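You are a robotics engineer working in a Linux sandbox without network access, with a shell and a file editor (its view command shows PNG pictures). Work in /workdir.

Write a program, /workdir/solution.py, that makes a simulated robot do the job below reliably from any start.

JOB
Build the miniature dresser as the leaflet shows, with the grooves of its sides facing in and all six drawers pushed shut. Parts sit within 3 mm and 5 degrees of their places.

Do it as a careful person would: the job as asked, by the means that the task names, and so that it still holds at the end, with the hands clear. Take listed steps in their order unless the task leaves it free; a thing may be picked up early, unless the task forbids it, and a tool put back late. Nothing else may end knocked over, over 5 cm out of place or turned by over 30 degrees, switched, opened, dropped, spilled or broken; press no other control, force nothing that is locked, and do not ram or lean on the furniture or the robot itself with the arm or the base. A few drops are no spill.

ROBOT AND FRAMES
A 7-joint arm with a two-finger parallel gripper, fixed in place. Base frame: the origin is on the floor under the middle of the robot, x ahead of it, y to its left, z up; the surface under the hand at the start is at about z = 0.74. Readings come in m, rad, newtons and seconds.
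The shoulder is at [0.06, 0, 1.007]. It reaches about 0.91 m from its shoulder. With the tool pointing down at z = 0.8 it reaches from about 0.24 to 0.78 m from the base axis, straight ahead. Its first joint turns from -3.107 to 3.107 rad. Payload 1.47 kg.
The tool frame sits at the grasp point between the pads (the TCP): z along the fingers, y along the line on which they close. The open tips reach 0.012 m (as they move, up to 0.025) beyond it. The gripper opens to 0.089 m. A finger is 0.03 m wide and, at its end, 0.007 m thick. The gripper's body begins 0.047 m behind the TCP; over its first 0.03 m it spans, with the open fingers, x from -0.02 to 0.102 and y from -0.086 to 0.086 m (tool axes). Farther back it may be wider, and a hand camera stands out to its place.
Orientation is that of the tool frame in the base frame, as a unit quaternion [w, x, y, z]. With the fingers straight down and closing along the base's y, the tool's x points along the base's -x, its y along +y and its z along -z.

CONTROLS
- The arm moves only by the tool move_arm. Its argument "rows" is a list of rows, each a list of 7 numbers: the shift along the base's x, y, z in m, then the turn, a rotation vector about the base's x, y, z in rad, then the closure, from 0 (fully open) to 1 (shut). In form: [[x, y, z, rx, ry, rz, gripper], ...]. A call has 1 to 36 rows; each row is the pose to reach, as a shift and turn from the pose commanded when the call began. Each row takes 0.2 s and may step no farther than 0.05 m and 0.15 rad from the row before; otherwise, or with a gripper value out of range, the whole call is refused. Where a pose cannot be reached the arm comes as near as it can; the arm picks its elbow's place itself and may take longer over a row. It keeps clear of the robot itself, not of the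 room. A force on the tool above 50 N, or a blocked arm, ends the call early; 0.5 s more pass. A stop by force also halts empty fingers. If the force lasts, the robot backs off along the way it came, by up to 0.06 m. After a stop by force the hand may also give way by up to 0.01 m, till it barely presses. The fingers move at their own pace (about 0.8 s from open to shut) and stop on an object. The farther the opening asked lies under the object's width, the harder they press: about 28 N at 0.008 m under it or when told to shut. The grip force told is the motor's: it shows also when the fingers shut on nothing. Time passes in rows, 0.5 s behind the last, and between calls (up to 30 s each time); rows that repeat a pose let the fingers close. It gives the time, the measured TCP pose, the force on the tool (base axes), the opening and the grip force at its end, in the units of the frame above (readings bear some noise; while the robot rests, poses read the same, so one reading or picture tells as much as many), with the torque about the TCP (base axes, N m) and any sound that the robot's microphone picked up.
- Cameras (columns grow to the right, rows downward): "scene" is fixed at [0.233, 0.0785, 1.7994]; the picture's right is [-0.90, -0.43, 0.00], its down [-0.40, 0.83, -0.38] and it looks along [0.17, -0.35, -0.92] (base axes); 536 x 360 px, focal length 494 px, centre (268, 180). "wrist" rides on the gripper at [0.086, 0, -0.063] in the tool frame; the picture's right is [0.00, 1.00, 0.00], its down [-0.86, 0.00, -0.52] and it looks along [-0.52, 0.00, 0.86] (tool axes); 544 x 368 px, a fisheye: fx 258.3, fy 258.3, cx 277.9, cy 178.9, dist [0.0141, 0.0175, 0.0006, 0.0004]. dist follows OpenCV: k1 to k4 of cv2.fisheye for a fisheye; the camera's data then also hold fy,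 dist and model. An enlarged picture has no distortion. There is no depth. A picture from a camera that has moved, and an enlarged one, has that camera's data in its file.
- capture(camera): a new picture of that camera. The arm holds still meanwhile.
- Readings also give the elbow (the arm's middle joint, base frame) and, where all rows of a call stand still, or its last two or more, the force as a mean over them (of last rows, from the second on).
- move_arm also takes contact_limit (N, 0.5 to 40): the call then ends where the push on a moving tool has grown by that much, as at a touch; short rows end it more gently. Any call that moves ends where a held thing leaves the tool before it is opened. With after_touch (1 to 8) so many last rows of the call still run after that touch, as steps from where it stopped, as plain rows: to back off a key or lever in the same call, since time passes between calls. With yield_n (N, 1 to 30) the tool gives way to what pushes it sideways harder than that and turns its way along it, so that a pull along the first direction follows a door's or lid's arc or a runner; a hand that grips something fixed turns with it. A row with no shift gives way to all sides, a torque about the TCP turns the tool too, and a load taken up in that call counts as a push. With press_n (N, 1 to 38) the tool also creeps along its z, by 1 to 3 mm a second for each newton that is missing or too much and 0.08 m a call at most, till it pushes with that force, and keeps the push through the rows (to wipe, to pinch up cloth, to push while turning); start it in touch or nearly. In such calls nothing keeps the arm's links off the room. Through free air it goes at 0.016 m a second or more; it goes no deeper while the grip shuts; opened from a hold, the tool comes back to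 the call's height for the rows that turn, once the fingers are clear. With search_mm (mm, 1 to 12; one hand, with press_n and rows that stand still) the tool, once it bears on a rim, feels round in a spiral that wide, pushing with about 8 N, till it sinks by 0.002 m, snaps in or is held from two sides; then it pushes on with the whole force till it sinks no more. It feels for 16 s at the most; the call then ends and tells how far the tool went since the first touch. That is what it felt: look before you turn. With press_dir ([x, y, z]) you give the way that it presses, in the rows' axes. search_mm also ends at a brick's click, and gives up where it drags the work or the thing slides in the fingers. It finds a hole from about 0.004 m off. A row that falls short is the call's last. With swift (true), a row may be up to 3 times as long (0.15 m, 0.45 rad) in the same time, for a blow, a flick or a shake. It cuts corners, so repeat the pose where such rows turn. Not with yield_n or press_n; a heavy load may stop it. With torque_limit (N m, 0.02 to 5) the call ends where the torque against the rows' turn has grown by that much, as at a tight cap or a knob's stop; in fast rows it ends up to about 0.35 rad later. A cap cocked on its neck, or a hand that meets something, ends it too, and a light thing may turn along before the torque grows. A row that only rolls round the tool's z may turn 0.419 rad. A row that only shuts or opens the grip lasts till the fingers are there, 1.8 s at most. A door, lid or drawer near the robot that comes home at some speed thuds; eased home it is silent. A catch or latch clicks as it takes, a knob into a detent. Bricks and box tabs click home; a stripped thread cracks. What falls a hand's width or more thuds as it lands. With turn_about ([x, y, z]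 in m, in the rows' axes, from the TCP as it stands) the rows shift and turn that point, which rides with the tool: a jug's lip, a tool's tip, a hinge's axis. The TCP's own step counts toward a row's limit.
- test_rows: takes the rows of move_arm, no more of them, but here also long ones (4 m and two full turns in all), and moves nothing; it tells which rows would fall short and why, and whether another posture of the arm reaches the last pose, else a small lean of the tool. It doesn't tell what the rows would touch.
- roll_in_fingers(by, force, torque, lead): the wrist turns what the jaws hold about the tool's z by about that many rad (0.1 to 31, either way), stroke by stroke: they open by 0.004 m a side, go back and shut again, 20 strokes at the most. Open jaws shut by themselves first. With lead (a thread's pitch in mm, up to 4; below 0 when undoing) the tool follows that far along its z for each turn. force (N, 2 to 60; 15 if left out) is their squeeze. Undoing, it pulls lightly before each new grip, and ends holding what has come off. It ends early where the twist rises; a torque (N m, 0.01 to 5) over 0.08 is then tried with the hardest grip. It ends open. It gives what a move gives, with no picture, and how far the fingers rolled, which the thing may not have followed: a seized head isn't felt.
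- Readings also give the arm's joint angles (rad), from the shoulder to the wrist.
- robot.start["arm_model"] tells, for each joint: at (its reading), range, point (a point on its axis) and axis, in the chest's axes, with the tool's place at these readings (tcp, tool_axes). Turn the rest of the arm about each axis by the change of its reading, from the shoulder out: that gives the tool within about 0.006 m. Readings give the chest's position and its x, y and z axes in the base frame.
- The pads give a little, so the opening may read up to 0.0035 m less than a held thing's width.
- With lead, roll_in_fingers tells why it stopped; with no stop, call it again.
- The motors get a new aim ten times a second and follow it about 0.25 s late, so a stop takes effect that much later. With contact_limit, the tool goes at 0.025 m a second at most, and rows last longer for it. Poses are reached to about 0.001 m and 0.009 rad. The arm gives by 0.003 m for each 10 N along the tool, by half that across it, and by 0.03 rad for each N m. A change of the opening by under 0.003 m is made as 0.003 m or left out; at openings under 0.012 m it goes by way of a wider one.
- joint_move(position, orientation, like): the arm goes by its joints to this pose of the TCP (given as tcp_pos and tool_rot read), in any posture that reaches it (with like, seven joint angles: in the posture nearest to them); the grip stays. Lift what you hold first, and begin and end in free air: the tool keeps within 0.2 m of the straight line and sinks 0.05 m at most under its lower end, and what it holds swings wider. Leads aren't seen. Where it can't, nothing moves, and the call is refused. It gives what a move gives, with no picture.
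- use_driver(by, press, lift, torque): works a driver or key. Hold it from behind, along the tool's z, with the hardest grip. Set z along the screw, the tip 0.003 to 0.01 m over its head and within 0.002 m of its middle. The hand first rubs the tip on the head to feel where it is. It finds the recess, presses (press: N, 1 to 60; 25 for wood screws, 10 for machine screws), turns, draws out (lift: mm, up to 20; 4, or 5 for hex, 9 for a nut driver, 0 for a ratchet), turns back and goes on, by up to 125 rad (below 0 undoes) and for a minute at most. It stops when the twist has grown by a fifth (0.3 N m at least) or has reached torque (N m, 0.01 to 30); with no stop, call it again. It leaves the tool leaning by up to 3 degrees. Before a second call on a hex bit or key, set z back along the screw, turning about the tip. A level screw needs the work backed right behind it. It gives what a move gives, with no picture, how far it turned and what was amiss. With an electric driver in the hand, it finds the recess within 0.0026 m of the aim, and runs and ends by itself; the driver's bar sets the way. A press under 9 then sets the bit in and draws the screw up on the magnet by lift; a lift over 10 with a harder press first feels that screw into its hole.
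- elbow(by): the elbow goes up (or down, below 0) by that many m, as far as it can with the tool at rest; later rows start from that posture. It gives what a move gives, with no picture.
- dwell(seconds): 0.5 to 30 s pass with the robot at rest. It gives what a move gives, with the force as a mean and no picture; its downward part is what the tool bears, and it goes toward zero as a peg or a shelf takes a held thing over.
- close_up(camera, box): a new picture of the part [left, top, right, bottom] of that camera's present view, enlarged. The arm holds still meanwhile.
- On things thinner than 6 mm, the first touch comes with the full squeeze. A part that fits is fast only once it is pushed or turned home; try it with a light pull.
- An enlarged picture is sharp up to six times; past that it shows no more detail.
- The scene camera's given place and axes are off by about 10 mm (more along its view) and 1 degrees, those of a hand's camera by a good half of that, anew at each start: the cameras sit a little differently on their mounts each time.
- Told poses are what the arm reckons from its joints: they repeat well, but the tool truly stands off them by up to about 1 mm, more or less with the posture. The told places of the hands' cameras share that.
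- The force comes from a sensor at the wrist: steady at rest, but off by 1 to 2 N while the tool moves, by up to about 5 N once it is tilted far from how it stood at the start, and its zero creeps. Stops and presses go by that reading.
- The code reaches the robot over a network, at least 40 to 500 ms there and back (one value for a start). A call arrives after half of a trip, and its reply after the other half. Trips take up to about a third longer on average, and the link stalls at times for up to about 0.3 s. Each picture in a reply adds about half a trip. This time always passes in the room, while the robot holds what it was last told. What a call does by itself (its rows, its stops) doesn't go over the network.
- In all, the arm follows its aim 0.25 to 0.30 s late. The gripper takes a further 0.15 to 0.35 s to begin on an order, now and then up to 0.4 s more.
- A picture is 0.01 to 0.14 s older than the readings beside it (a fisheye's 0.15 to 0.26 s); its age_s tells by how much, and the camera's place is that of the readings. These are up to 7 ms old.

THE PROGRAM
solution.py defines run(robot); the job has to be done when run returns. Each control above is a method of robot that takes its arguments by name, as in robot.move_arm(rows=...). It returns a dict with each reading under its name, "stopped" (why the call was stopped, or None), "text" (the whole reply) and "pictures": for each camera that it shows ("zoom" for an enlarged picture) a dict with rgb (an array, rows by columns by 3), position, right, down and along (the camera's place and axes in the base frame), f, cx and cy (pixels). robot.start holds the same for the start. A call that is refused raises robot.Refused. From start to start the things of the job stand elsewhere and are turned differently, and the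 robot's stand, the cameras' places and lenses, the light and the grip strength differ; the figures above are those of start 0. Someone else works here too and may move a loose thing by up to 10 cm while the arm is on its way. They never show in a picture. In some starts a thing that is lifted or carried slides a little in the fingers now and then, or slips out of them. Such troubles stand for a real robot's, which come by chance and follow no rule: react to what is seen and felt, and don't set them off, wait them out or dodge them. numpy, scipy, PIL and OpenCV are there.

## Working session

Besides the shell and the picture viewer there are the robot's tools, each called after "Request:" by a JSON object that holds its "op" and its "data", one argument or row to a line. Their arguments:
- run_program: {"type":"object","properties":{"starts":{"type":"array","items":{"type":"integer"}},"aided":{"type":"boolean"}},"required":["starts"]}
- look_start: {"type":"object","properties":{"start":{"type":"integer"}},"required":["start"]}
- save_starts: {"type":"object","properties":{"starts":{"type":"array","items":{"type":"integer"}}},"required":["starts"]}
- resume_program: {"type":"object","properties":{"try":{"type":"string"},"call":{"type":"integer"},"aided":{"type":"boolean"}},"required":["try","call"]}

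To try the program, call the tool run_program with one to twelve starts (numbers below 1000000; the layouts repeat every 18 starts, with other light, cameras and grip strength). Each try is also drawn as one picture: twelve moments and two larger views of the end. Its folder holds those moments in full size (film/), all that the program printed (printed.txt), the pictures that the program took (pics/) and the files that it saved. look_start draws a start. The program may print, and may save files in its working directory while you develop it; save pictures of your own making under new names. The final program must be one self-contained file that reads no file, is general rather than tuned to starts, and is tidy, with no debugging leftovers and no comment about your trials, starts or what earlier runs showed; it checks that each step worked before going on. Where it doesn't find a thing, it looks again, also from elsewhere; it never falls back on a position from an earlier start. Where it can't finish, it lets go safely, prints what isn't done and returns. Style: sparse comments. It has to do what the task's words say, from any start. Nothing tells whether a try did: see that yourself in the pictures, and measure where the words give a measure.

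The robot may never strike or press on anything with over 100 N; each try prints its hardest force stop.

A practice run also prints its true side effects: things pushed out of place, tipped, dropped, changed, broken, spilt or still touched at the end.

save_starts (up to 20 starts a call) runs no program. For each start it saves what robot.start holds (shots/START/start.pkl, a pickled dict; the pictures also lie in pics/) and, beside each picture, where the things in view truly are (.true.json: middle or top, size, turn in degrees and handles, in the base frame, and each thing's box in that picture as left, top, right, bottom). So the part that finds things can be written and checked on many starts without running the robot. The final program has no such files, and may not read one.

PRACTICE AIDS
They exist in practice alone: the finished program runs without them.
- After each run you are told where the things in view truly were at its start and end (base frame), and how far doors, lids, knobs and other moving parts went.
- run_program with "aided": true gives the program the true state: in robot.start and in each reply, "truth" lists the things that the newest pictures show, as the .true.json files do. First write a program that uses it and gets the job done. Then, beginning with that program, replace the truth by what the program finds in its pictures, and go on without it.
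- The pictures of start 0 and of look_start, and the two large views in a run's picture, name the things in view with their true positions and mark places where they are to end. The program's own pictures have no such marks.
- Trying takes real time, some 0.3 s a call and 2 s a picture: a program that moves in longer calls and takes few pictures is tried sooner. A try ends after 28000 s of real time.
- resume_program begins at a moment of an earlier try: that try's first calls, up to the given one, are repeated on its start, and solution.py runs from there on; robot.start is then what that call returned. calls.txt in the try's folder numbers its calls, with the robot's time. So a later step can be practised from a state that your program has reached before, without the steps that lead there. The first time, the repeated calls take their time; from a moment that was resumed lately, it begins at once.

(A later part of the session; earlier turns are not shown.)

```bash
cd /workdir && cat src/25_kinds.py src/65_plan.py
```

```text
class Grasp:
    """A hold on a part: the tool's pose in the part's frame, and the width between the pads."""

    def __init__(self, pose, width, cost=0.0):
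        self.pose, self.width, self.cost = pose, width, cost


def pinch(pads, side, lean, width, cost):
    """A grasp from the middle of the pads, the camera's side (0 is the front) and the lean towards it."""
    return Grasp(shift(*pads) @ turn("z", side) @ DOWN @ turn("y", -lean) @ shift(z=10 - tip(width)), width, cost)


def handles(shape):
    """Grasps all round a small part, for moving it to a better place."""
    size, found = shape.size, []
    for side, lean in itertools.product((0, 90, 180, 270), (0, 20, -20, 45, -45, 135, -135)):
        width, depth = size[:2] if side % 180 == 0 else size[1::-1]
        corner = [0, -np.sign(lean) * (depth / 2 - 9) * (abs(lean) > 20), np.sign(90 - abs(lean)) * (size[2] / 2 - 6)]
        if width < 70:
            found.append(pinch(shape.middle / MM + apply(turn("z", side), corner), side, lean, width, abs(lean) / 45))
    return found


def panel_grasps(thick):
    """Grasps on a side or the divider: by its edges, and by its faces for when it has fallen on an edge."""
    return ([pinch((0, 0, HEIGHT - below), side, lean, 48, abs(lean) / 25) for side in (90, 270)
             for lean, below in ((0, 22), (12, 22), (-12, 22), (25, 22), (-25, 22), (45, 12), (-45, 12))]
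            + [pinch((0, y, HEIGHT - 14), side, lean * np.sign(y) * np.sign(side - 90), thick, 3)
               for y in (-11, 11) for side in (0, 180) for lean in (38, 50)])


def lying_handles(thick):
    """Grasps from above on a side or the divider that lies on a face or on an edge."""
    return [pinch(apply(turn("z", side), [0, -np.sign(lean) * out, 45 + along]), side, lean, width,
                  abs(abs(lean) - 90) / 45 + abs(along) / 25)
            for side, width, out in ((0, thick, 13), (180, thick, 13), (90, 48, 0), (270, 48, 0))
            for lean in (70, 90, 110, -70, -90, -110) for along in (0, -28, 28)]


class Kind:
    """A sort of part: its shape, wood and number, the turns that leave it the same, how it rests and is held."""

    def __init__(self, name, shape, wood, count=0, same="", rests=(), grasps=(), knob=None):
        self.name, self.shape, self.wood, self.count = name, shape, np.array(wood), count
        self.rests, self.grasps = rests, list(grasps)
        self.bulk = Shape(shape.solids + knob, shape.holes) if knob else shape
        self.front = Shape(knob) if knob else shape
        self.same = [np.eye(4)] + [self.turned(axis, 180) for axis in same]
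        width, depth, _ = shape.size
        self.thin = depth < 6
        self.turns = [self.turned("z", yaw) @ self.turned("x", flip) for flip in (0, 180)
                      for yaw in range(0, 360, 90 if abs(width - depth) < 5 else 180)]
        self.twins = [self]

    def turned(self, axis, degrees):
        centre = frame(pos=self.shape.middle)
        return centre @ turn(axis, degrees) @ inv(centre)


# A wood's spread of hue, then its hues, as log(R/G) and log(G/B) less the board's. Dark wood is greyer where it shines.
RED, PALE = ((0.12, 0.16), (0.42, 0.12)), ((0.1, 0.11), (0.07, 0.14))
DARK = (0.07, 0.05), (0.08, -0.08), (0.17, 0.02)
UPRIGHT, BACK_DOWN, SIDE_DOWN = np.eye(4), turn("x", -90), turn("y", 90)
TUMBLED = [BACK_DOWN, SIDE_DOWN, turn("y", -90), turn("x", 180), turn("xy", (90, 20)), turn("xy", (90, -20))]
PROPPED = [turn(axis, angle) for axis in "xy" for angle in (27, -27)]
ON_BASE, ON_TOP = -BOARD, HEIGHT + 9 - BOARD


def leaning(about_x, about_y, start=UPRIGHT):
    """Rests of a part that is propped up at these angles."""
    return [(turn(axis, angle) @ start, 0) for axis, angles in zip("xy", (about_x, about_y)) for angle in angles]


PANEL_RESTS = ([(UPRIGHT, 0), (SIDE_DOWN, 0), (SIDE_DOWN, ON_BASE)] + leaning((22, 44, 66, 90), (35, 62))
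               + leaning((30,), (), SIDE_DOWN))

KINDS = {k.name: k for k in (
    Kind("base", BASE, DARK),
    Kind("side", SIDE, RED, 2, "", PANEL_RESTS, panel_grasps(8)),
    Kind("divider", DIVIDER, RED, 1, "z", PANEL_RESTS, panel_grasps(10)),
    Kind("back", BACK, PALE, 1, "xyz",
         [(turn("x", 3), 0), (UPRIGHT, 15), (BACK_DOWN, ON_TOP)] + leaning((0, 22, 44, 66), (22, 44, 66, 86), BACK_DOWN),
         [pinch((x, 0, z), side, lean, 4, abs(lean) / 25 + (x * (180 - side) < 0) / 2 + (z - 78) / 9)
          for x in (-31, 31) for z in (78, 87) for side in (90, 270) for lean in (0, 12, -12, 22, -22)]),
    Kind("top", TOP, DARK, 1, "y",
         [(UPRIGHT, lift) for lift in (9, 0, ON_TOP - 6, ON_TOP + 2)] + leaning((25, 50, 80), (20, 45, 70))
         + [(turn("x", angle), lift) for angle, lift in ((22, ON_TOP - 13), (-22, ON_TOP - 13), (38, ON_BASE))],
         [pinch((x, 0, z), side, lean, 58, abs(lean) / 15 + abs(x) / 10)
          for x in (0, -48, 48) for side in (90, 270) for lean, z in ((0, 8), (0, 11), (10, 10), (-10, 10))]),
    Kind("shelf", SHELF, PALE, 4, "xyz",
         [(UPRIGHT, lift) for lift in (9, 0, ON_TOP)] + leaning((25, 50, 75), (25, 50, 75)),
         [pinch((0, -25, 5.3), 0, lean, 57.4, abs(lean - 10) / 10) for lean in (10, 6, 14, 0)]),
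    Kind("drawer", DRAWER, PALE, 6, "", [(UPRIGHT, 0), (UPRIGHT, -9)] + [(rot, 0) for rot in TUMBLED + PROPPED],
         [pinch((0, -21, z), 0, lean, 51, abs(lean - 15) / 15)
          for lean, z in ((15, 18), (8, 17), (25, 19.5), (35, 20.5))], KNOB),
    Kind("rail", RAIL, RED, 1, "z",
         [(rot, lift) for lift in (0, ON_TOP) for rot in (UPRIGHT, BACK_DOWN)] + leaning((35,), (20, 45), BACK_DOWN),
         [pinch((0, 0, 15), side, lean, 5, abs(lean) / 20) for side in (90, 270) for lean in (0, 12, -12)]))}
RACKED = ("side", "divider", "back")

# All parts but the drawers come in or on a rack of two bars: their turn, distance from the middle, length and height.
RACKS = {"side": (0, 8, 32, 12), "divider": (0, 9, 32, 12), "back": (90, 6, 100, 12), "rail": (90, 6.7, 78, 10),
         "top": (0, 46, 36, 9), "shelf": (0, 14, 34, 9)}
KINDS["side"].twins = KINDS["divider"].twins = [KINDS["side"], KINDS["divider"]]

# For moving a part to a better place: the grasps, and the ways to set it down, each with the grasps that lead on.
HANDLES = {name: handles(KINDS[name].shape) for name in ("top", "shelf", "drawer")}
HANDLES["drawer"] += [pinch(pads, side + about, lean, wall, 1 + abs(lean) / 45)
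                      for pads, side, wall in (((-24, 0, 25), 0, 3), ((24, 0, 25), 0, 3), ((0, 21.7, 25), 90, 4.6))
                      for about in (0, 180) for lean in (0, 18, -18, 50, -50)]
STAGES = {name: [(UPRIGHT, KINDS[name].grasps)] for name in HANDLES}
STAGES["drawer"] += [(rot, [g for g in HANDLES["drawer"] if g.pose[2, 2] < -0.6]) for rot in TUMBLED[:3]]
HANDLES |= {"side": lying_handles(8), "divider": lying_handles(10)}
STAGES |= {name: [(turn(axis, angle), KINDS[name].grasps) for axis in "xy" for angle in (90, -90)]
           for name in ("side", "divider")}

# A fallen rail is taken by its edges (FLAT), laid on the top (LEDGE), tilted (SCOOPED) and taken again (SLANTED).
FLAT = [Grasp(inv(BACK_DOWN) @ pinch((0, 10.5, 9.4), side, 0, 21, 0).pose, 21) for side in (90, 270)]
LEDGE = shift(0, -19.5, HEIGHT + 11.5) @ turn("z", 180) @ BACK_DOWN
SCOOPED = shift(0, -31.5, HEIGHT + 11) @ turn("x", 73) @ shift(0, 8.5, -11.5)
SLANTED = [pinch((0, 0, 28.8), side, lean, 5, 0) for side in (90, 270) for lean in (40, -40)]

# One that stands on its crest is set down aslant, so that it falls flat.
HANDLES["rail"] = FLAT + [pinch((0, 0, 4), side, 180, 5, 0) for side in (90, 270)]
STAGES["rail"] = [(turn("x", angle), []) for angle in (145, -145)]

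# Where a finger may go under a fallen back: a frame on its rim, with z inward, and the way across (mm).
RIMS = ([(shift(x, 0, 102) @ turn("y", 180), 102) for x in range(-48, 49, 16)]
        + [(shift(65, 0, z) @ turn("y", -90), 130) for z in range(15, 88, 12)])
SKEWS = (0, 25, -25, 45, -45)

# Offsets for one try after another: along the camera's line of sight, where doubt is greatest, and across it.
NUDGES = ((0, 0), (0, 0), (1.2, 0), (-1.2, 0), (0, 0.8), (0, -0.8), (2.4, 0), (-2.4, 0))


class Slot:
    """Where a part belongs. It engages `stroke` mm before its seat and is let go at one of the `stops`."""

    def __init__(self, name, seat, stroke, stops=(0,)):
        self.name, self.kind, self.seat = name, KINDS[name.split()[-1]], seat
        self.stroke, self.stops, self.slides = stroke, stops, stops[0] > 0
        self.out = np.array([0, -1, 0] if self.slides else [0, 0, 1])
        self.approach, self.ready = self.at(stroke + 15), self.at(stroke + 2.5)
        self.entry = [self.at(stroke + 1.5), self.at(stroke - (7 if self.slides else 5))]
        self.nudges = [shift(b, 0, a) if self.slides else shift(a, b) for a, b in NUDGES]

    def at(self, out):
        return shift(*(self.out * out)) @ self.seat


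class BackSlot(Slot):
    """The back dips one corner into its groove, slides it to the groove's end, and then rocks level."""

    def __init__(self):
        super().__init__("back", shift(0, 23.6, -12), 12)
        self.approach, self.ready, *self.entry = (
            self.at(out) @ shift(x - 65, y) @ turn("y", -tilt) @ shift(65) for x, y, out, tilt in
            ((3, 4, 25, 4), (3, 0, 14.5, 4), (3, 0, 13.5, 4), (3, 0, 7, 4), (-1.8, 0, 7, 4), (-1.8, 0, 6, 0)))
        self.nudges = [shift(y=y) for y in (0, 0, 0.8, -0.8, 1.5, -1.5)]


COLUMNS = (("left", -31), ("right", 31))
FLOORS = (0.0, *(z + 2.0 for z in GROOVES))
SLOTS = ([Slot("left side", shift(-61, -3), 12.8), Slot("right side", shift(61, -3) @ turn("z", 180), 12.8),
          Slot("divider", shift(0, -3), 12.8), BackSlot(), Slot("top", shift(0, -1, HEIGHT), 10)]
         + [Slot(f"{tier} {column} shelf", shift(x, -3, z), 48, (25, 29))
            for tier, z in zip(("lower", "upper"), GROOVES) for column, x in COLUMNS]
         + [Slot(f"{tier} {column} drawer", shift(x, -3, z + 0.4), 48, (26, 30))
            for tier, z in zip(("bottom", "middle", "upper"), FLOORS) for column, x in COLUMNS]
         + [Slot("rail", shift(0, 18, HEIGHT + 9), 8)])


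class Part:
    def __init__(self, kind, pose):
        self.kind, self.pose, self.slot, self.moves = kind, pose, None, 0

    @property
    def centre(self):
        return apply(self.pose, self.kind.shape.middle)

    @property
    def corners(self):
        return apply(self.pose, self.kind.bulk.corners)


# ---------------------------------------------------------------- choosing how to take and bring a part

class Pick:
    """A way to take a part: its pose (of those that look alike), the grasp, and the room at each finger."""

    def __init__(self, part, pose, grasp, room, cost):
        self.part, self.grasp, self.room, self.cost = part, grasp, room, cost
        self.joints, self.hold, self.slid, self.rack = None, inv(grasp.pose), False, None
        self.aim(pose)

    def aim(self, pose):
        self.pose, self.tool = pose, pose @ self.grasp.pose

    def legs(self):
        """The tool's way in, up to where it grips."""
        return [(self.tool @ shift(z=-45), 10), (self.tool, 5)]

    def stations(self):
        return [self.tool @ shift(z=-STANDOFF), self.tool, shift(z=25) @ self.tool]


class Hook(Pick):
    """A pick of a fallen back: the lower finger goes under its rim at a slope, and raises it about its far edge."""

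    def __init__(self, part, pose, rim, hand, slope, board):
        (self.rim, self.across), self.hand, self.slope, self.board = rim, hand, slope, board
        self.full = 22 - 11 * abs(hand[0, 2])
        super().__init__(part, pose, Grasp(self.rim @ shift(z=self.full) @ hand @ shift(z=-tip(4)), 4), 13, 0)

    def aim(self, pose):
        """The finger goes as far under the rim as the board allows."""
        self.pose, self.bite = pose, 0.0
        spare = (apply(self.phase(0)[1], Hand.at(4 + 2 * self.room).corners)[:, 2].min() - self.board) / MM
        self.bite = min(self.full - 9, (spare - 1) / np.sin(self.slope * DEG))
        self.inward = (pose @ self.rim)[:3, 2] * [1, 1, 0]
        self.tool = shift(*(-5 * self.inward)) @ self.phase(0)[1]

    def phase(self, share):
        """The back's and the tool's poses at this share of the way up."""
        hinge, opening = self.rim @ shift(0, -2, self.across), 4 + 2 * self.room
        start = np.arcsin(-(self.pose @ hinge)[2, 2]) / DEG
        angle, drop = share * max(0.0, 65 - start), apply(self.pose, BACK.corners)[:, 2].min() - self.board
        pose = frame(pos=(0, 0, -share * max(0.0, drop))) @ self.pose @ hinge @ turn("x", angle)
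        return pose @ inv(hinge), (pose @ shift(z=-self.across) @ turn("x", max(7.0, self.slope - start - angle))
                                   @ shift(0, opening / 2, self.bite + share * (self.full - self.bite)) @ self.hand
                                   @ shift(z=-tip(opening)))

    def legs(self):
        arc = [(shift(*(3 * (1 - s) * self.inward)) @ self.phase(s)[1], 3 if s else 2) for s in np.linspace(0, 1, 9)]
        return [(self.tool @ shift(z=-25), 8), (self.tool, 2)] + arc

    def stations(self):
        return [self.tool @ shift(z=-STANDOFF), self.tool, self.phase(0.5)[1], self.phase(1)[1]]


Way = collections.namedtuple("Way", "joints cost stop")


def tight(clearance):
    return max(0.0, 5 - clearance) ** 2 / 8


def awkward(q):
    return abs(q[2]) + 2 * max(0, 0.9 - q[3]) + 2 * max(0, q[3] - 2.7) + 2 * max(0, abs(q[6]) - 2.7)


def shortest(passes, ends, pitch=10, limit=260):
    """The shortest path over a grid (mm) from its middle to an end, by cells that can be passed; empty if none."""
    queue, seen = [(0.0, [(0, 0)])], {(0, 0)}
    while queue:
        length, path = heapq.heappop(queue)
        if length > pitch and ends(path[-1]):
            return path[1:]
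        for step in itertools.product((0, -pitch, pitch), repeat=2):
            cell = (path[-1][0] + step[0], path[-1][1] + step[1])
            if cell not in seen and length < limit:
                seen.add(cell)
                if passes(cell):
                    heapq.heappush(queue, (length + norm(step), path + [cell]))
    return []


class Planner(Scout):
    def strain(self, poses):
        """A posture that carries the tool through these poses, with its cost; None if there is none."""
        best = None
        for first in self.arm.chain.postures(poses[0]):
            path = [first] + [self.arm.chain.solve(pose, first) for pose in poses[1:]]
            if all(q is not None and apart(q, first) < 1.2 for q in path):
                cost = 0.15 * apart(first, self.arm.joints) + max(map(awkward, path))
                if best is None or cost < best.cost:
                    best = Way(first, cost, 0)
        return best

    def way_in(self, slot, part, grasp, need):
        """How to fit a part that is held like this; None if it can't be done."""
        cloud, first = self.cloud(part), self.site @ slot.approach @ grasp.pose
        shut, wide = Hand.at(grasp.width), Hand.at(grasp.width + 8)
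< truncated lines 284-289 >
... for back in (0, 15, 35)]
            clear = min(self.clearance(hand, pose, cloud) for hand, poses in ((shut, coming), (wide, leaving))
                        for pose in poses)
            way = self.strain([first, last, shift(z=25) @ first]) if clear > need else None
            if way:
                return Way(way.joints, way.cost + tight(clear) + 0.1 * (stop - slot.stops[0]), stop)
        return None

    def way_down(self, part, pose, grasp):
        """How to set down a part that is held like this; None if it can't be done."""
        cloud, tool = self.cloud(part), pose @ grasp.pose
        clear = min(self.clearance(Hand.at(grasp.width + more), tool @ shift(z=-back), cloud)
                    for more, back in ((0, 0), (8, 0), (8, 25)))
        return self.strain([shift(z=25) @ tool, tool, tool @ shift(z=-STANDOFF)]) if clear > 0.8 else None

    def raised(self, part, pose, grasp):
        """The grasp, moved up until the fingers clear what the part lies on; None if too little is left to hold."""
        rise = 1.7 - self.clearance(Hand.at(grasp.width), pose @ grasp.pose, np.zeros((0, 3)))
        if rise <= 0:
            return grasp
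        moved = inv(pose) @ shift(z=rise) @ pose @ grasp.pose
        x, y, z = apply(inv(moved), part.kind.shape.points).T / MM
        held = (np.abs(x) < 14) & (y > grasp.width / 2 - 1.5) & (np.abs(z - tip(grasp.width) + 10) < 9)
        return Grasp(moved, grasp.width, grasp.cost + rise / 10) if held.sum() >= 5 else None

    def picks(self, part, grasps):
        """The ways to take this part with a clear hand, whether in reach or not."""
        cloud, others = self.cloud(), self.cloud(part)
        for same, grasp in itertools.product(part.kind.same, grasps):
            pose = part.pose @ same
            grasp = (pose @ grasp.pose)[2, 2] < -0.6 and self.raised(part, pose, grasp)
            if not grasp:
                continue
            tool = pose @ grasp.pose
            clear, room = max((min(self.clearance(Hand.at(grasp.width + 2 * room), tool @ shift(z=-back), cloud)
                                   for back in (0, 25)), room) for room in (9, 7, 5, 3.5))
            clear = min(clear, self.clearance(Hand.at(grasp.width), tool, others))
            if clear > 1.5 and self.clearance(Hand.at(grasp.width + 4), tool, cloud) > 1:
                pick = Pick(part, pose, grasp, room, grasp.cost + tight(clear))
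                pick.cost += self.risk(pick)
                yield pick

    def risk(self, pick):
        """What speaks against a pick: a hidden part, a rack where the fingers go, and failures of its like."""
        eye = (pick.tool @ shift(z=-STANDOFF) @ CAMERA)[:3, 3]
        rack = Hand.at(pick.grasp.width + 2 * pick.room).distance(apply(inv(pick.tool), self.racks))
        near = [angle for length, angle in (gap(pick.tool, other) for other in self.failed) if length < 8]
        if rack < -1.5 or sum(angle < 4 for angle in near) > 1:
            return np.inf
        return 2 * (self.hidden(pick.part, eye) + (rack < 0.5)) + sum(2 if angle < 4 else 1 for angle in near)

    def choose(self, picks, onward):
        """The cheapest pick in reach for which there is a way onward."""
        best = None
        for pick in sorted(picks, key=lambda p: p.cost):
            if pick.cost >= (best.cost if best else np.inf):
                break
            way = self.strain(pick.stations())
            then = way and onward(pick)
            if then:
                pick.joints, pick.cost = way.joints, pick.cost + way.cost + then.cost
                best = pick if best is None or pick.cost < best.cost else best
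        return best

    def blockers(self, slot, grasp=None):
        """The loose parts that lie where a part would come in, or the hand that holds it so."""
        bodies = [(slot.kind.bulk, pose) for pose in (slot.approach, slot.at(slot.stroke))]
        if grasp and slot.slides:
            bodies += [(Hand.at(grasp.width + 8), pose @ grasp.pose) for pose in (slot.approach, slot.at(slot.stops[0]))]
        return [p for p in self.loose if any(
            body.distance(apply(inv(self.site @ pose) @ p.pose, p.kind.bulk.skin)) < 5 for body, pose in bodies)]

    def plan(self, slot, parts):
        blockers = self.blockers(slot)
        picks = [pick for part in parts if all(b is part for b in blockers)
                 for pick in self.picks(part, slot.kind.grasps)]
        need = 0.5 - 0.8 * min(self.setbacks, 3)
        return self.choose(picks, lambda pick: self.way_in(slot, pick.part, pick.grasp, need))

    def plan_flat(self, rails):
        return self.choose([pick for rail in rails for pick in self.picks(rail, FLAT)],
                           lambda pick: self.way_down(pick.part, self.site @ LEDGE, pick.grasp))

    def hooks(self, back):
        """The ways to raise a fallen back with a clear hand."""
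        cloud, hand = self.cloud(back), Hand.at(30)
        low = np.vstack([cloud, self.racks])
        poses = [pose for same in back.kind.same if (pose := back.pose @ same)[2, 1] > 0]
        for pose, rim, skew, side, slope in itertools.product(poses, RIMS, SKEWS, (0, 180), (28, 33, 40, 48)):
            hook = Hook(back, pose, rim, turn("y", skew) @ turn("z", side), slope, self.board)
            grip = hook.bite + 22 - hook.full
            if grip > 4 and all(self.clearance(hand, tool, low) > 0.3 for tool in (hook.tool, hook.phase(0)[1])):
                way = [hook.phase(share) for share in (0.3, 0.65, 1)] + [(pose, hook.tool @ shift(z=-STANDOFF))]
                if all(self.clearance(hand, tool, cloud) > 4 and BACK.distance(apply(inv(at), cloud)) > -1.5
                       for at, tool in way):
                    off = abs(apply(inv(rim[0]), BACK.middle)[0]) / (60 * MM)
                    hook.cost = off + abs(skew) / 40 + 12 / (grip * np.cos(slope * DEG)) + self.risk(hook)
                    yield hook

    def way_to_rack(self, pick):
        """How to stand a fallen part in an empty rack; None if it can't be done."""
        part, kind, ways = pick.part, pick.part.kind, []
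        cloud, turns = self.cloud(part), kind.same + [kind.turned("z", 180)] * (len(kind.same) == 1)
        for stand, turned, along in itertools.product(self.stands, turns, (0, 20, -20) if kind.thin else (0,)):
            pose = stand.pose @ shift(x=along) @ turned
            tool = pose @ pick.grasp.pose
            if (stand.kind is kind and tool[2, 2] < -0.6 and kind.bulk.distance(apply(inv(pose), cloud)) > 2
                    and Hand.at(pick.grasp.width + 8).distance(apply(inv(tool), self.racks)) > 3
                    and (way := self.way_down(part, pose, pick.grasp))):
                ways.append((Way(way.joints, way.cost + abs(along) / 40, 0), pose))
        if not ways:
            return None
        way, pose = min(ways, key=lambda w: w[0].cost)
        pick.rack = pose, way.joints
        return way

    def plan_rack(self, parts):
        """A pick of a fallen part that lets it be stood in a rack, from where it can be taken well."""
        fallen = [part for part in parts if abs(part.pose[2, 2]) < 0.95 and any(s.kind is part.kind for s in self.stands)]
        picks = [pick for part in fallen for pick in self.picks(part, part.kind.grasps)]
        return (self.choose(picks, self.way_to_rack)
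                or self.choose([hook for part in fallen if part.kind.thin for hook in self.hooks(part)], self.way_to_rack))

    def free_places(self, part, taken, may_stay):
        """Spots on the open board, the handiest first."""
        spots = np.array([(x, y) for x in range(-360, 391, 15) for y in range(-185, 61, 15) if abs(x) > 135 or y < -165])
        points = apply(self.home, np.c_[spots, np.zeros(len(spots))] * MM)
        room = taken.query(points[:, :2])[0] / MM
        reach, way = norm(points[:, :2] - self.arm.chain.shoulder[:2], axis=1), norm(points - part.centre, axis=1)
        found = []
        for k in np.argsort(8 * np.abs(reach - 0.48) + (45 + part.kind.bulk.radius / MM - room).clip(0) / 20 + way):
            if room[k] > 52 and (may_stay or way[k] > 0.07) and all(norm(spots[k] - other) > 50 for other in found):
                found.append(spots[k])
        return found[:6]

    @staticmethod
    def stages(part):
        """The ways to set a part down that a turn of the hand allows and that leave it no worse, the best first."""
        ups = np.array([(part.pose @ same)[2, :3] for same in part.kind.same])
        stages = [(rot, grasps) for rot, grasps in STAGES[part.kind.name]
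                  if rot[2, 2] > ups[:, 2].max() - 0.7 and (ups @ rot[2, :3]).max() > -0.5]
        return sorted(stages, key=lambda stage: -2 * stage[0][2, 2] - (ups @ stage[0][2, :3]).max())

    @staticmethod
    def from_above(part):
        """Upright grasps across a part, however it lies."""
        shape, found = part.kind.bulk, []
        for k, along, side in itertools.product(range(3), (0, -0.22, 0.22), (90, 270)):
            axis = part.pose[:3, k] * shape.size[k] * MM
            tool = frame(pos=part.centre + along * axis) @ turn("z", np.arctan2(axis[1], axis[0]) / DEG + side) @ DOWN
            x, y, z = apply(inv(tool) @ part.pose, shape.skin).T / MM
            y, z = y[np.abs(x) < 15], z[np.abs(x) < 15]
            depth = min(z.max(), z.min() + 30)
            low, high = y[z <= depth].min(), y[z <= depth].max()
            if abs(part.pose[2, k]) < 0.7 and high - low < 70:
                tool = tool @ shift(0, (low + high) / 2, depth - tip(high - low))
                found.append(Grasp(inv(part.pose) @ tool, high - low, 3 * abs(along)))
        return found

    def plan_stage(self, part, grasps, stages):
        """A pick and a resting pose on the open board, by one of these grasps and stages."""
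        taken = cKDTree(np.vstack([self.cloud(part), self.racks])[:, :2])
        for rot, then in stages:
            rest = resting(part.kind.bulk, rot)
            shallow = (self.raised(part, self.home @ shift(y=-150) @ rest, grasp) for grasp in grasps)
            picks = list(self.picks(part, list(filter(None, shallow))))
            for spot in self.free_places(part, taken, bool(then)) if picks else ():
                goals = [self.home @ shift(*spot) @ turn("z", yaw) @ rest for yaw in range(0, 360, 30)]
                costs = [(self.prospect(part, goal, then) if then else gap(part.pose, goal)[1], goal) for goal in goals
                         if taken.query(apply(goal, part.kind.bulk.skin)[:, :2])[0].min() > 14 * MM]
                for _, goal in sorted((c for c in costs if c[0] < np.inf), key=lambda c: c[0]):
                    if pick := self.choose(map(copy.copy, picks), lambda p: self.way_down(part, goal, p.grasp)):
                        return pick, goal
        return None

    def prospect(self, part, pose, grasps):
        """What it would cost to take the part at this pose."""
        was, part.pose = part.pose, pose
        best = self.choose(self.picks(part, grasps), lambda pick: Way(None, 0, 0))
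        part.pose = was
        return best.cost if best else np.inf

    def presses(self, part, face):
        """The ways to set both fingertips on this face of a part, whose x runs along the part."""
        cloud, hand, (_, wide, long) = self.cloud(part), Hand.at(PRESS), np.sort(part.kind.shape.size)
        spots = [(x, y) for x in (0, -0.2, 0.2, -0.38, 0.38) for y in ((0, -0.2, 0.2) if wide > 40 else (0,))]
        for (x, y), side, lean in itertools.product(spots, range(0, 360, 30), (0, 20, -20, 40, -40, 55, -55)):
            tool = (face @ shift(x * long, y * wide) @ turn("z", side) @ DOWN @ turn("y", -lean)
                    @ shift(-15 * np.sign(lean), 0, -tip(PRESS)))
            if self.clearance(hand, tool, cloud) > 1 and (clear := min(
                    hand.distance(apply(inv(tool @ shift(z=-back)), cloud)) for back in (0, 25, 50))) > 2:
                pick = Pick(part, part.pose, Grasp(inv(part.pose) @ tool, PRESS), 0, 4 * np.hypot(x, y) + abs(lean) / 40)
                pick.cost += tight(clear) + self.risk(pick)
                yield pick

    def plan_drag(self, part):
        """A press on a flat part that is hemmed in, with a way to slide it to where it can be taken."""
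        bulk, cloud, size = part.kind.bulk, self.cloud(part), part.kind.shape.size
        along, up = part.pose[:3, np.argmax(size)], part.pose[:3, np.argmin(size)]
        up = up * np.sign(up[2])
        middle = frame(np.c_[along, np.cross(up, along), up], part.centre)
        sink = (part.centre[2] - self.board) / MM - size.min() / 2
        flat = shift(z=-sink) @ level(middle) @ inv(middle) @ part.pose
        # It can slide off what it lies on, but not on to anything else.
        solid = np.vstack([cloud, self.racks])
        reach = np.repeat([MM, 20 * MM * (sink > 3)], [len(cloud), len(self.racks)])
        ahead = solid[np.min([s.depth(apply(inv(flat), solid)) for s in bulk.solids], axis=0) > reach]

        def motion(cell):
            return shift(*(self.site[:3, :2] @ cell))

        def inset(pose):
            x, y, _ = apply(inv(self.home) @ pose, bulk.middle)
            return -DECK.depth(np.array([x, y, (BOARD - 30) * MM])) / MM

        @functools.cache
        def passes(cell):
            pose = motion(cell) @ flat
            return bulk.distance(apply(inv(pose), ahead)) > 0 and inset(pose) > min(10, inset(flat)) - 1

        @functools.cache
        def ends(cell):
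            pose = motion(cell) @ flat
            roomy = inset(pose) > 25 and bulk.distance(apply(inv(pose), solid)) > 5
            return roomy and self.prospect(part, pose, HANDLES[part.kind.name]) < 4

        def onward(pick):
            def clear(cell):
                return self.clearance(Hand.at(PRESS), shift(z=-max(sink, 0)) @ motion(cell) @ pick.tool, cloud) > 1

            path = shortest(lambda cell: passes(cell) and clear(cell), ends)
            pick.motions, pick.goal = list(map(motion, path)), path and motion(path[-1]) @ flat
            way = path and self.strain([pick.tool] + [m @ pick.tool for m in pick.motions[::-4]])
            return way and Way(None, way.cost + len(path) / 10, 0)

        presses = self.presses(part, middle @ shift(z=size.min() / 2)) if up[2] > 0.85 else ()
        return self.choose(presses, onward)

    def plan_move(self, slot, part):
        """Plans a move after which the part is easier to fit, or is out of the way, or at least can settle."""
        wanted = part.kind is slot.kind
        useful = [g for g in slot.kind.grasps if wanted and (
            self.way_in(slot, part, g, 0.5) or self.way_to_rack(Pick(part, part.pose, g, 0, 0)))]
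        stages = [(rot, ([g for g in then if g in useful] or then) if wanted else None) for rot, then in self.stages(part)]
        return (self.plan_stage(part, HANDLES[part.kind.name], stages)
                or self.plan_stage(part, self.from_above(part), [(frame((inv(self.home) @ part.pose)[:3, :3]), None)]))
```

```bash
cd /workdir && cat src/50_bench.py src/60_scout.py
```

```text
# ---------------------------------------------------------------- what stands where

class Bench:
    """The known parts, with clearance checks, routes and measurements.

    `home` is the dresser's frame as it was first found, and stays with the board. The base is loose, so `site`
    follows it.
    """

    def __init__(self, robot):
        self.robot, self.arm = robot, Arm(robot)
        self.home, self.base, self.parts = np.eye(4), Part(KINDS["base"], np.eye(4)), []
        self.held, self.hold, self.racks, self.stands = None, np.eye(4), np.zeros((0, 3)), []
        self.floor, self.board_hue, self.leaflet = TABLE, None, leaflet(-330, 330, 105)
        self.failed, self.suspects, self.setbacks, self.dice = [], [], 0, np.random.default_rng(0)

    @property
    def site(self):
        return self.base.pose

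    @property
    def board(self):
        return self.home[2, 3] + BOARD * MM

    @property
    def built(self):
        return [self.base] + [p for p in self.parts if p.slot]

    @property
    def loose(self):
        return [p for p in self.parts if not p.slot and p is not self.held]

    def cloud(self, *skip):
        """Points on everything that the hand may meet."""
        sheet = np.linspace(*self.leaflet.edges.swapaxes(0, 1), 40).reshape(-1, 3)
        return np.vstack([apply(self.home, sheet)] + [apply(p.pose, p.kind.bulk.skin) for p in [self.base] + self.parts
                                                      if p is not self.held and p not in skip])

    def clearance(self, body, pose, cloud):
        corners = apply(inv(self.home) @ pose, body.corners)
        return min(body.distance(apply(inv(pose), cloud)), corners[:, 2].min() / MM - self.floor,
                   DECK.depth(corners).min() / MM, self.leaflet.depth(corners).min() / MM)

    def free(self, tool, cloud):
        """Clearance (mm) of the hand as it is now, and of what it holds, with the tool at this pose."""
        least = self.clearance(Hand.at(self.arm.opening), tool, cloud)
        return min(least, self.clearance(self.held.kind.bulk, tool @ self.hold, cloud)) if self.held else least

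    # ------------------------------------------------------------ routes

    def perch(self, tool, joints, height, cloud):
        """A roomy pose at this height, over the given one or beside it, with a free way to it and its posture."""
        rise = max(0.0, self.home[2, 3] + height * MM - tool[2, 3])
        inward = np.r_[(self.arm.chain.shoulder - tool[:3, 3])[:2], 0]
        least, best, most = min(self.free(tool, cloud), 6) - 0.5, None, 0
        for pull in sorted({0, 30 * MM, 0.3 * rise, 0.6 * rise, rise, -0.4 * rise}, key=lambda p: (p < 0, p)):
            high = frame(pos=pull * inward / norm(inward) + [0, 0, rise]) @ tool
            room = self.free(high, cloud)
            posture = self.arm.chain.solve(high, joints) if room > most else None
            if posture is not None and apart(posture, joints) < 1.2 and all(
                    self.free(between(tool, high, s), cloud) > least for s in np.linspace(0.2, 0.95, 9) ** 2):
                best, most = (high, posture), room + 3
            if most > 28:
                break
        return best

    def route(self, goal, joints, cloud):
        """The lowest roomy way between two perches, else the least tight: its share of the room wanted, its poses
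        and its last posture."""
        arm, best = self.arm, (0, None, None)
        for height in (50, 80, 120, 160, 200, 215, 230, 260, 300, 340, 380):
            first = self.perch(arm.aim, arm.joints, height, cloud)
            second = first and self.perch(goal, joints, height, cloud)
            if second:
                way = [first[0], *arm.chain.sweep(first[1], second[1]), second[0]]
                slack = min(self.free(pose, cloud) / (12 + 50 * s * (1 - s))
                            for pose, s in zip(way, np.linspace(0, 1, len(way))))
                best = max(best, (slack, way, second[1]), key=lambda r: r[0])
                if slack > 1:
                    break
        return best

    def repose(self, joints, cloud):
        """Takes up the planned posture if the arm has strayed from it, high enough for the hand's swing."""
        arm, low = self.arm, self.arm.aim
        swing = arm.chain.line(arm.joints, joints, np.linspace(0, 1, 9))
        for rise in (0, 40, 80, 130) if np.abs(joints - arm.joints).max() > 0.3 else ():
            up = shift(z=rise)
            if min(self.free(up @ pose, cloud) for pose in swing) > 18 and arm.chain.solve(up @ low, joints) is not None:
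                if rise:
                    arm.go(up @ low)
                arm.repose(joints)
                if rise:
                    arm.go(low)
                return

    def travel(self, goal, joints, least=0.45):
        """Rises as far as needed, swings over, and comes down to the goal."""
        arm, cloud = self.arm, self.cloud()
        if apart(joints, arm.joints) > 0.35 or any(
                self.free(between(arm.aim, goal, s), cloud) < 8 for s in np.linspace(0, 1, 8)):
            slack, way, posture = self.route(goal, joints, cloud)
            if slack < least:
                raise Trouble("there is no free way")
            if not arm.move((way[0], 30), *((pose, 48 if slack > 1 else 14) for pose in way)):
                raise Trouble(f"the arm was stopped on its way ({arm.stopped or 'out of reach'})")
            self.repose(posture, cloud)
        if not np.allclose(arm.aim, goal):
            arm.go(goal)

    def vantage(self, point, distance, side, lean):
        """The tool's pose from which the camera looks at the point from this far."""
        rot = (self.home @ turn("z", side) @ DOWN @ turn("y", -lean))[:3, :3]
        return frame(rot, point - rot @ (CAMERA @ shift(z=distance))[:3, 3])

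    def posture(self, goal):
        found = self.arm.chain.postures(goal)
        return min(found, key=lambda q: 4 * abs(q[2]) + np.abs(q - self.arm.joints).max()) if found else None

    def visit(self, goals):
        """Goes to the first of these poses that can be reached in free air."""
        cloud = self.cloud()
        for goal in goals:
            joints = self.posture(goal) if self.free(goal, cloud) > 15 else None
            if joints is not None and abs(joints[2]) < 0.5 and 0.8 < joints[3] < 2.8:
                try:
                    self.travel(goal, joints, 0.8)
                    return True
                except Trouble:
                    pass
        return False

    def overlook(self, point, distance):
        """Brings the camera over a point, as upright as the reach allows and with little turning."""
        goals = [(tilt, self.vantage(point, distance, side, tilt - 31))
                 for tilt in (0, 10, 20, 30, 42) for side in range(0, 360, 30)]
        goals.sort(key=lambda g: 5 * g[0] + gap(self.arm.aim, g[1])[1])
        return self.visit(goal for _, goal in goals)

    # ------------------------------------------------------------ measurements

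    def covers(self, view, part):
        """The bodies that may hide this part in the view."""
        camera, eye, found = inv(view.pose), view.pose[:3, 3], []
        ray = part.centre - eye
        for other in ([] if part.kind is self.base.kind else [self.base]) + self.parts:
            share = np.clip((other.centre - eye) @ ray / (ray @ ray), 0, 1)
            if other is not part and (norm(eye + share * ray - other.centre)
                                      < other.kind.bulk.radius + share * part.kind.bulk.radius):
                found.append((other.kind.bulk, camera @ other.pose))
        if view.tool is not None:
            found.append((Hand.at(view.opening).shown, camera @ view.tool))
        return found

    def fit(self, parts, views, pivot, sigma, shape=None):
        """Fits these parts, as one rigid group, to the views; `motion` is how far they were off."""
        sigma = np.r_[spread(*sigma), [0.7 * MM] * 2 * len(views) * (len(views) > 1)]
        sights = [(view, shape or part.kind.bulk,
                   lambda d, k=6 + 2 * i, a=inv(view.pose) @ pivot, b=inv(pivot) @ part.pose:
                   frame(pos=np.r_[d[k:k + 2], 0, 0, 0][:3]) @ a @ twist(d) @ b,
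                   self.covers(view, part)) for i, view in enumerate(views) for part in parts]
        fit = Fit(sights, sigma)
        fit.motion = pivot @ twist(fit.d) @ inv(pivot)
        return fit

    def measure(self, part, views, sigma, shape=None):
        """Fits one part, with its doubts given in the dresser's axes."""
        fit = self.fit([part], views, frame(self.site[:3, :3], part.centre), sigma, shape)
        fit.pose = fit.motion @ part.pose
        return fit

    def study(self, part, view, pivot, sigma):
        """Fits one part to a view from the hand.

        Of a thin part that is seen edge on, the long edges fix its plane, and the short ones its place within that.
        """
        was, within = part.pose, np.array([True, False, True, False, True, False])
        if part.kind.thin and abs(was[:3, 1] @ pivot[:3, 1]) > 0.7:
            part.pose = self.fit([part], [view], pivot, np.where(within, 0.1, sigma)).motion @ was
            fit = self.fit([part], [view], pivot, np.where(within, sigma, 0.1), part.kind.shape.stressed(0.1, 3, 0.1))
        else:
            fit = self.fit([part], [view], pivot, sigma)
        fit.pose, part.pose = fit.motion @ part.pose, was
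        return fit

    def calibrate(self):
        """Looks at the base from all round, to learn its pose and how the camera truly sits on the hand."""
        views, seen = [], []
        for side, lean in ((90, -28), (45, 12), (0, -25), (-45, 12), (-90, -28), (-135, -10), (135, -10), (180, -28)):
            if len(views) < 5 and self.visit([self.vantage(self.home[:3, 3], 240, side, lean)]):
                view = self.arm.look_at(self.base.corners, 20)
                fit = self.measure(self.base, [view], (7, 7, 5, 1, 1, 1.5))
                if fit.support > 0.55:
                    views.append(view)
                    seen.append(apply(inv(view.pose) @ fit.pose, BASE.corners))
                    self.home = self.base.pose = level(between(self.home, fit.pose, 1 / len(views)))
        if len(views) < 3:
            raise Trouble("the base can't be seen well")
        home = self.home
        sigma = np.concatenate([spread(10, 10, 10, 0.1, 0.1, 3), spread(6, 6, 6, 0.7, 0.7, 0.7)]
                               + [spread(0.25, 0.25, 0.25, 0.04, 0.04, 0.04)] * len(views))
        sights = [(view, BASE, lambda d, v=view, k=12 + 6 * i:
                   inv(v.mounted(twist(d[6:12] + d[k:k + 6]))) @ home @ twist(d[:6]), self.covers(view, self.base))
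                  for i, view in enumerate(views)]

        def misses(x):
            pixels = [v.pixels(apply(pose(x * sigma), BASE.corners)) - v.pixels(corners)
                      for (v, _, pose, _), corners in zip(sights, seen)]
            return np.r_[np.ravel(pixels), x]

        fit = Fit(sights, sigma, least_squares(misses, 0 * sigma).x * sigma, search=False)
        self.home = self.base.pose = home @ twist(fit.d[:6])
        self.arm.mount = twist(fit.d[6:12])

    def follow(self, place):
        """Slides the dresser, with all that is fitted to it, over the board to this pose."""
        moved = level(inv(self.site) @ place)
        moved[2, 3] = 0
        motion = self.site @ moved @ inv(self.site)
        for part in self.built:
            part.pose = motion @ part.pose

    def match(self, view, slot):
        """Fits the dresser's carcass, as far as it stood before this slot's turn, to a view."""
        parts = [p for p in self.built if not p.slot or not (p.slot.slides or p.slot is slot)]
        pivot = self.site @ slot.at(slot.stroke / 2)
        fit = widen(lambda sigma: self.fit(parts, [view], pivot, sigma),
                    (1.5, 1.5, 0.5, 0.1, 0.1, 0.6), (0.62, 0.04, (6, 6, 0.5, 0.1, 0.1, 3)))
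        fit.pose = fit.motion @ self.site
        return fit


# ---------------------------------------------------------------- looking for the parts

SURE = 0.56


class Scout(Bench):
    """Finds the base and the loose parts."""

    STATIONS = ([(x, 5) for x in (-340, -155, 30, 215, 400)] + [(x, -150) for x in (400, 215, 30, -155, -340)],
                [(x, y) for x, y in zip(np.linspace(-420, 460, 12), itertools.cycle((40, -190)))])

    def find_base(self):
        arm, template = self.arm, Template(BASE, UPRIGHT)
        room, start = shift(z=WORKTOP - TABLE), arm.pose
        self.floor = min(275, (start[2, 3] - room[2, 3]) / MM - 45)
        views = [View(self.robot.start["pictures"]["scene"]), arm.view(self.robot.start["pictures"]["wrist"])]
        shoulder, (x, y, _) = frame(pos=arm.chain.shoulder), start[:3, 3] - arm.chain.shoulder
        for heading in (0, 40, -40, 75, -75, 0):
            guesses = [g for v in views for g in Chart([v], room, ((-300, 860), (-860, 860)), 4).find(template, 2)]
            for score, pose in sorted(guesses, key=lambda g: -g[0])[:3]:
                self.home = self.base.pose = pose
                if score > 0.28 and self.overlook(pose[:3, 3], 420) and self.confirm_base(template):
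                    self.floor = ABOVE_ALL
                    return
            self.visit([shoulder @ turn("z", heading - np.arctan2(y, x) / DEG) @ inv(shoulder) @ start])
            views = [View(self.robot.capture(camera="scene")["pictures"]["scene"]), arm.look()]
        raise Trouble("the dresser's base wasn't found")

    def confirm_base(self, template):
        view = self.arm.look_at(self.base.corners, 50)
        pose = Chart([view], self.home, ((-160, 160), (-160, 160))).find(template, 1)[0][1]
        # The guess may be off by the width of a mortise.
        guesses = [Part(self.base.kind, pose @ shift(x) @ turn("z", angle)) for x in (0, -9, 9) for angle in (0, 180)]
        best = max((self.measure(guess, [view], (3, 3, 8, 0.5, 0.5, 1.5)) for guess in guesses), key=lambda f: f.support)
        if best.support > 0.65:
            self.home = self.base.pose = level(best.pose)
        return best.support > 0.65

    def find_dresser(self, slot):
        """Looks for the dresser round its last place, in case it has been pushed away."""
        if not self.overlook(self.base.centre, 380):
            return
        view, was = self.arm.look_at(self.base.corners, 120), self.site
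        topped = any(p.kind.name == "top" for p in self.built)
        template = Template(TOP, UPRIGHT, HEIGHT - BOARD) if topped else Template(BASE, UPRIGHT)
        fits = []
        for pose in [was] + [pose for _, pose in Chart([view], was, ((-130, 130), (-130, 130))).find(template, 3)]:
            self.follow(pose if pose[:3, 0] @ was[:3, 0] > 0 else pose @ turn("z", 180))
            fits.append(self.match(view, slot))
        best = max(fits, key=lambda f: f.support)
        self.follow(best.pose if best.support > 0.5 else was)

    def survey(self, spots):
        views = []
        for x, y in spots:
            if self.overlook(apply(self.home, np.array([x, y, BOARD]) * MM), 310):
                if self.arm.opening < 85:
                    self.arm.grip(89)
                views.append(self.arm.look())
        return views

    def get_bearings(self, views):
        """Learns the board's hue in this light, and where the foot of the leaflet's white sheet stands."""
        board = np.random.default_rng(0).uniform(DECK.points.min(axis=0), DECK.points.max(axis=0), (500, 3))
        board[:, 2] = BOARD * MM
        self.board_hue = np.median(self.hues(self.base, board, views), axis=0)
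        x, y = np.meshgrid(np.arange(-400, 400, 4.0), np.arange(100, 170, 2.0))
        points, votes = apply(self.home, np.stack([x, y, 0 * x + TABLE], axis=-1).reshape(-1, 3) * MM), 0
        for view in views:
            pixels = view.project(points).reshape(*x.shape, 2)
            _, green, blue = np.moveaxis(view.sample(pixels) + 4, -1, 0)
            white = (np.log(green / blue) < self.board_hue[1] - 0.12) & (green > 45)
            votes = votes + view.within(pixels) * np.where(white, 1, -1)
        columns = (votes > 0).sum(axis=0) > 1
        xs, feet = x[0, columns], y[(votes > 0).argmax(axis=0)[columns], 0]
        if len(xs) > 80:
            slope, foot = theilslopes(feet, xs, method="joint")[:2]
            xs = xs[np.abs(feet - foot - slope * xs) < 5]
            if np.ptp(xs) > 400:
                self.leaflet = leaflet(xs[0] - 10, xs[-1] + 10, (foot + slope * xs).min() - 4)

    # ------------------------------------------------------------ judging a guess

    def hidden(self, part, eye, pose=None):
        """The share of a part that the others hide from the eye, where it lies or at this pose."""
        points = apply(part.pose if pose is None else pose, part.kind.shape.skin[::7])
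        hidden = np.zeros(len(points), bool)
        for other in [self.base] + self.parts:
            if other is not part and norm(other.centre - points.mean(axis=0)) < 0.2:
                back = inv(other.pose)
                hidden |= other.kind.shape.hides(apply(back, eye), apply(back, points))
        return hidden.mean()

    def showing(self, part, views, share=0.5):
        """The views that take in this share of a part, and in which little stands before it."""
        return [v for v in views
                if v.within(v.project(part.corners)).mean() > share and self.hidden(part, v.pose[:3, 3]) < 0.6]

    def hues(self, part, points, views):
        """The hues that the views show at these points of a part."""
        colours = [np.zeros((0, 3))]
        for view in views:
            seen = apply(inv(view.pose) @ part.pose, points)
            pixels = view.pixels(seen)
            shown = view.within(pixels)
            for body, pose in self.covers(view, part):
                back = inv(pose)
                shown &= ~body.hides(back[:3, 3], apply(back, seen))
            if shown.any():
                colours.append(view.sample(pixels[shown, None])[:, 0])
        return -np.diff(np.log(np.vstack(colours) + 4), axis=1)

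    def likeness(self, part, views):
        """How well the part's picture agrees with its wood, from 0 to 1."""
        doubt, *hues = part.kind.wood
        off = (self.hues(part, part.kind.shape.core, views)[:, None] - self.board_hue - hues) / doubt
        return np.exp(-0.5 * (off ** 2).sum(axis=2).min(axis=1)).sum() / max(1, len(off))

    def steady(self, part):
        """True if a part's middle lies over the points where it may bear on the board, a rack or other things."""
        skin, angles = apply(part.pose, part.kind.shape.skin), np.arange(12) * 30 * DEG
        bearing = ((skin[:, 2] < self.board + 14 * MM) | (self.leaflet.depth(apply(inv(self.home), skin)) < 5 * MM)
                   | (cKDTree(self.cloud(part)).query(skin)[0] < 7 * MM))
        reach = (skin[bearing] - part.centre)[:, :2] @ [np.cos(angles), np.sin(angles)]
        return reach.max(axis=0, initial=-1).min() > -4 * MM

    def judge(self, part, views):
        """Fits a guess to the views, allowing for a tilt if need be, and gives its quality.

        The standing back gets an allowance, as its rack hides one of its long edges.
        """
        views = self.showing(part, views)
        if not views:
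            return 0.0
        fit = widen(lambda sigma: self.measure(part, views, sigma), (2, 2, 2, 2, 2, 3), (0.65, 0.08, (2, 2, 6, 9, 9, 3)))
        part.pose = fit.pose
        racked = part.kind.name == "back" and abs(part.pose[2, 1]) < 0.5
        allowance = 0.7 if not self.steady(part) else 1.18 if racked else 1.0
        return allowance * (fit.support + fit.balance) / 2 * min(1.0, 0.5 + self.likeness(part, views))

    @staticmethod
    def underside(pose, views):
        """True if a drawer should show its hollow in this pose, but no view finds a change of shade inside its rim."""
        steps = []
        for view in views:
            eye = apply(inv(pose), view.pose[:3, 3])
            if eye[2] > 0.45 * norm(eye):
                shades = np.log(view.sample(view.project(apply(pose, RIM)).reshape(-1, 2, 2)).mean(axis=2) + 4)
                steps.append(np.abs(np.diff(shades)).mean())
        return max(steps, default=1) < 0.18

    def identify(self, part, views, margin=0.0):
        """Makes the part whichever of its look-alikes the views bear out best. True if it stays as it was."""
        kind, pose, options = part.kind, part.pose, []
        for part.kind, turned in itertools.product(kind.twins, kind.turns):
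            part.pose = pose @ turned
            fit = self.measure(part, views, (1.2, 1.2, 1.2, 1.5, 1.5, 1.5))
            unchanged = part.kind is kind and any(np.allclose(turned, same) for same in kind.same)
            refuted = kind.name == "drawer" and self.underside(fit.pose, views)
            options.append((fit.evidence + margin * unchanged - 100 * refuted, unchanged, part.kind, fit.pose))
        _, unchanged, part.kind, part.pose = max(options, key=lambda o: o[0])
        return unchanged

    def inspect(self, part, views, doubtful):
        """Adds the views that a guess lacks: both faces of what stands on edge, a close one of what is in doubt."""
        thin = part.pose[:3, np.argmin(part.kind.shape.size)]
        for normal in (thin, -thin) if abs(thin[2]) < 0.5 else ():
            rays = [v.pose[:3, 3] - part.centre for v in self.showing(part, views, 0.9)]
            if not any(0.28 < normal @ ray / norm(ray) < 0.7 for ray in rays):
                x, y, _ = normal @ self.home[:3, :3]
                if self.visit(self.vantage(part.centre, 280, np.arctan2(x, -y) / DEG + swing, tilt - 31)
                              for tilt in (26, 18) for swing in (20, -20, 45, -45)):
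                    views.append(self.arm.look_at(part.corners, 50))
        sharp = any(v.f * MM > 1.95 * norm(v.pose[:3, 3] - part.centre) for v in self.showing(part, views, 0.95))
        if doubtful and not sharp and self.overlook(part.centre, 260):
            views.append(self.arm.look_at(part.corners, 25))

    # ------------------------------------------------------------ searching

    def lacking(self, kind):
        return sum(p.kind is kind for p in self.parts) < kind.count

    def overlaps(self, part):
        """True if a guess lies within a known part, or on the leaflet, which shows likenesses of the parts."""
        core = apply(part.pose, part.kind.shape.core)
        shares = [sum(np.mean(s.depth(apply(inv(other.pose), core)) < 1.2 * MM) for s in other.kind.shape.solids)
                  for other in [self.base] + self.parts if norm(other.centre - part.centre) < 0.1]
        return max(shares, default=0) > 0.2 or np.mean(self.leaflet.depth(apply(inv(self.home), core)) < 0) > 0.3

    def guess(self, chart, views, rests):
        """Likely places of the lacking parts at these of their rests, each with its quality."""
        fresh = [Part(kind, pose) for kind in KINDS.values() if self.lacking(kind)
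                 for rest in kind.rests[rests] for _, pose in chart.find(Template(kind.bulk, *rest), 20)]
        return [(self.judge(part, views), part) for part in fresh
                if not self.overlaps(part) and self.likeness(part, views) > 0.18]

    def discount(self, part):
        """What counts against a guess: that it leans, and that such a find has led nowhere before."""
        leans = np.abs(part.pose[2, :3]).max() < 0.98
        return 0.04 * leans + 0.07 * sum(norm(part.centre - centre) < 0.03 for centre in self.suspects)

    def admit(self, guesses, views, hope):
        """Takes in the best guesses. Each is inspected first, as is any rival that would win by gaining `hope`."""
        queue = [(quality + hope - self.discount(part), False, part) for quality, part in guesses]
        while queue:
            queue.sort(key=lambda entry: entry[0])
            _, inspected, part = queue.pop()
            if self.overlaps(part) or not any(map(self.lacking, part.kind.twins)):
                continue
            if not inspected:
                self.inspect(part, views, hope > 0)
                self.identify(part, self.showing(part, views))
                if (quality := self.judge(part, views)) > 0.47:
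                    queue.append((quality - self.discount(part), True, part))
            elif self.lacking(part.kind):
                self.parts.append(part)

    def search(self, views, area, guesses):
        """Adds the parts that are lacking: first those plainly at their usual rests, then the best of all others."""
        chart = Chart(views, self.home, area, 2.5)
        guesses += self.guess(chart, views, slice(0, 1))
        self.admit([(quality, part) for quality, part in guesses if quality - self.discount(part) > SURE], views, 0)
        guesses += self.guess(chart, views, slice(1, None))
        self.admit([(quality, part) for quality, part in guesses if quality > 0.38], views, 0.08)

    def review(self, count, centre=None):
        """Looks round a place, then everywhere, until it is known where so many parts lie."""
        self.floor, rounds = ABOVE_ALL, list(self.STATIONS)
        if centre is not None:
            x, y, _ = apply(inv(self.home), centre) / MM
            rounds.insert(0, [(x - 65, y + 40), (x + 65, y + 40), (x, y - 70)])
        for spots in rounds:
            spots = np.clip(spots + self.dice.normal(0, 12, np.shape(spots)) * bool(self.parts), (-440, -210), (480, 50))
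            views = self.survey(spots)
            if not views:
                continue
            if self.board_hue is None:
                self.get_bearings(views)
            known = [(self.judge(part, views), part) for part in self.loose if self.showing(part, views, 0.95)]
            doubts = [(quality, part) for quality, part in known if quality < SURE]
            for _, part in doubts:
                self.parts.remove(part)
            low, high = np.clip([spots.min(axis=0) - 150, spots.max(axis=0) + 150], (-560, -270), (580, 150))
            self.search(views, list(zip(low, high)), doubts)
            if len(self.parts) >= count:
                break
        self.floor = TABLE

    def note_racks(self):
        """Racks stay behind where the parts were found."""
        for part in self.parts:
            if part.kind.name in RACKS:
                angle, apart, length, height = RACKS[part.kind.name]
                points = apply(part.pose, part.kind.shape.skin)
                x, y, _ = points[points[:, 2] < points[:, 2].min() + 12 * MM].mean(axis=0)
                rack = frame(level(part.pose)[:3, :3], (x, y, self.board)) @ turn("z", angle)
                bars = itertools.product(np.add.outer((-apart, apart), (-3.7, 0, 3.7)).flat,
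                                         np.linspace(*pm(length), length // 2), (1, height / 2, height))
                self.racks = np.vstack([self.racks, apply(rack, np.array(list(bars)) * MM)])
```

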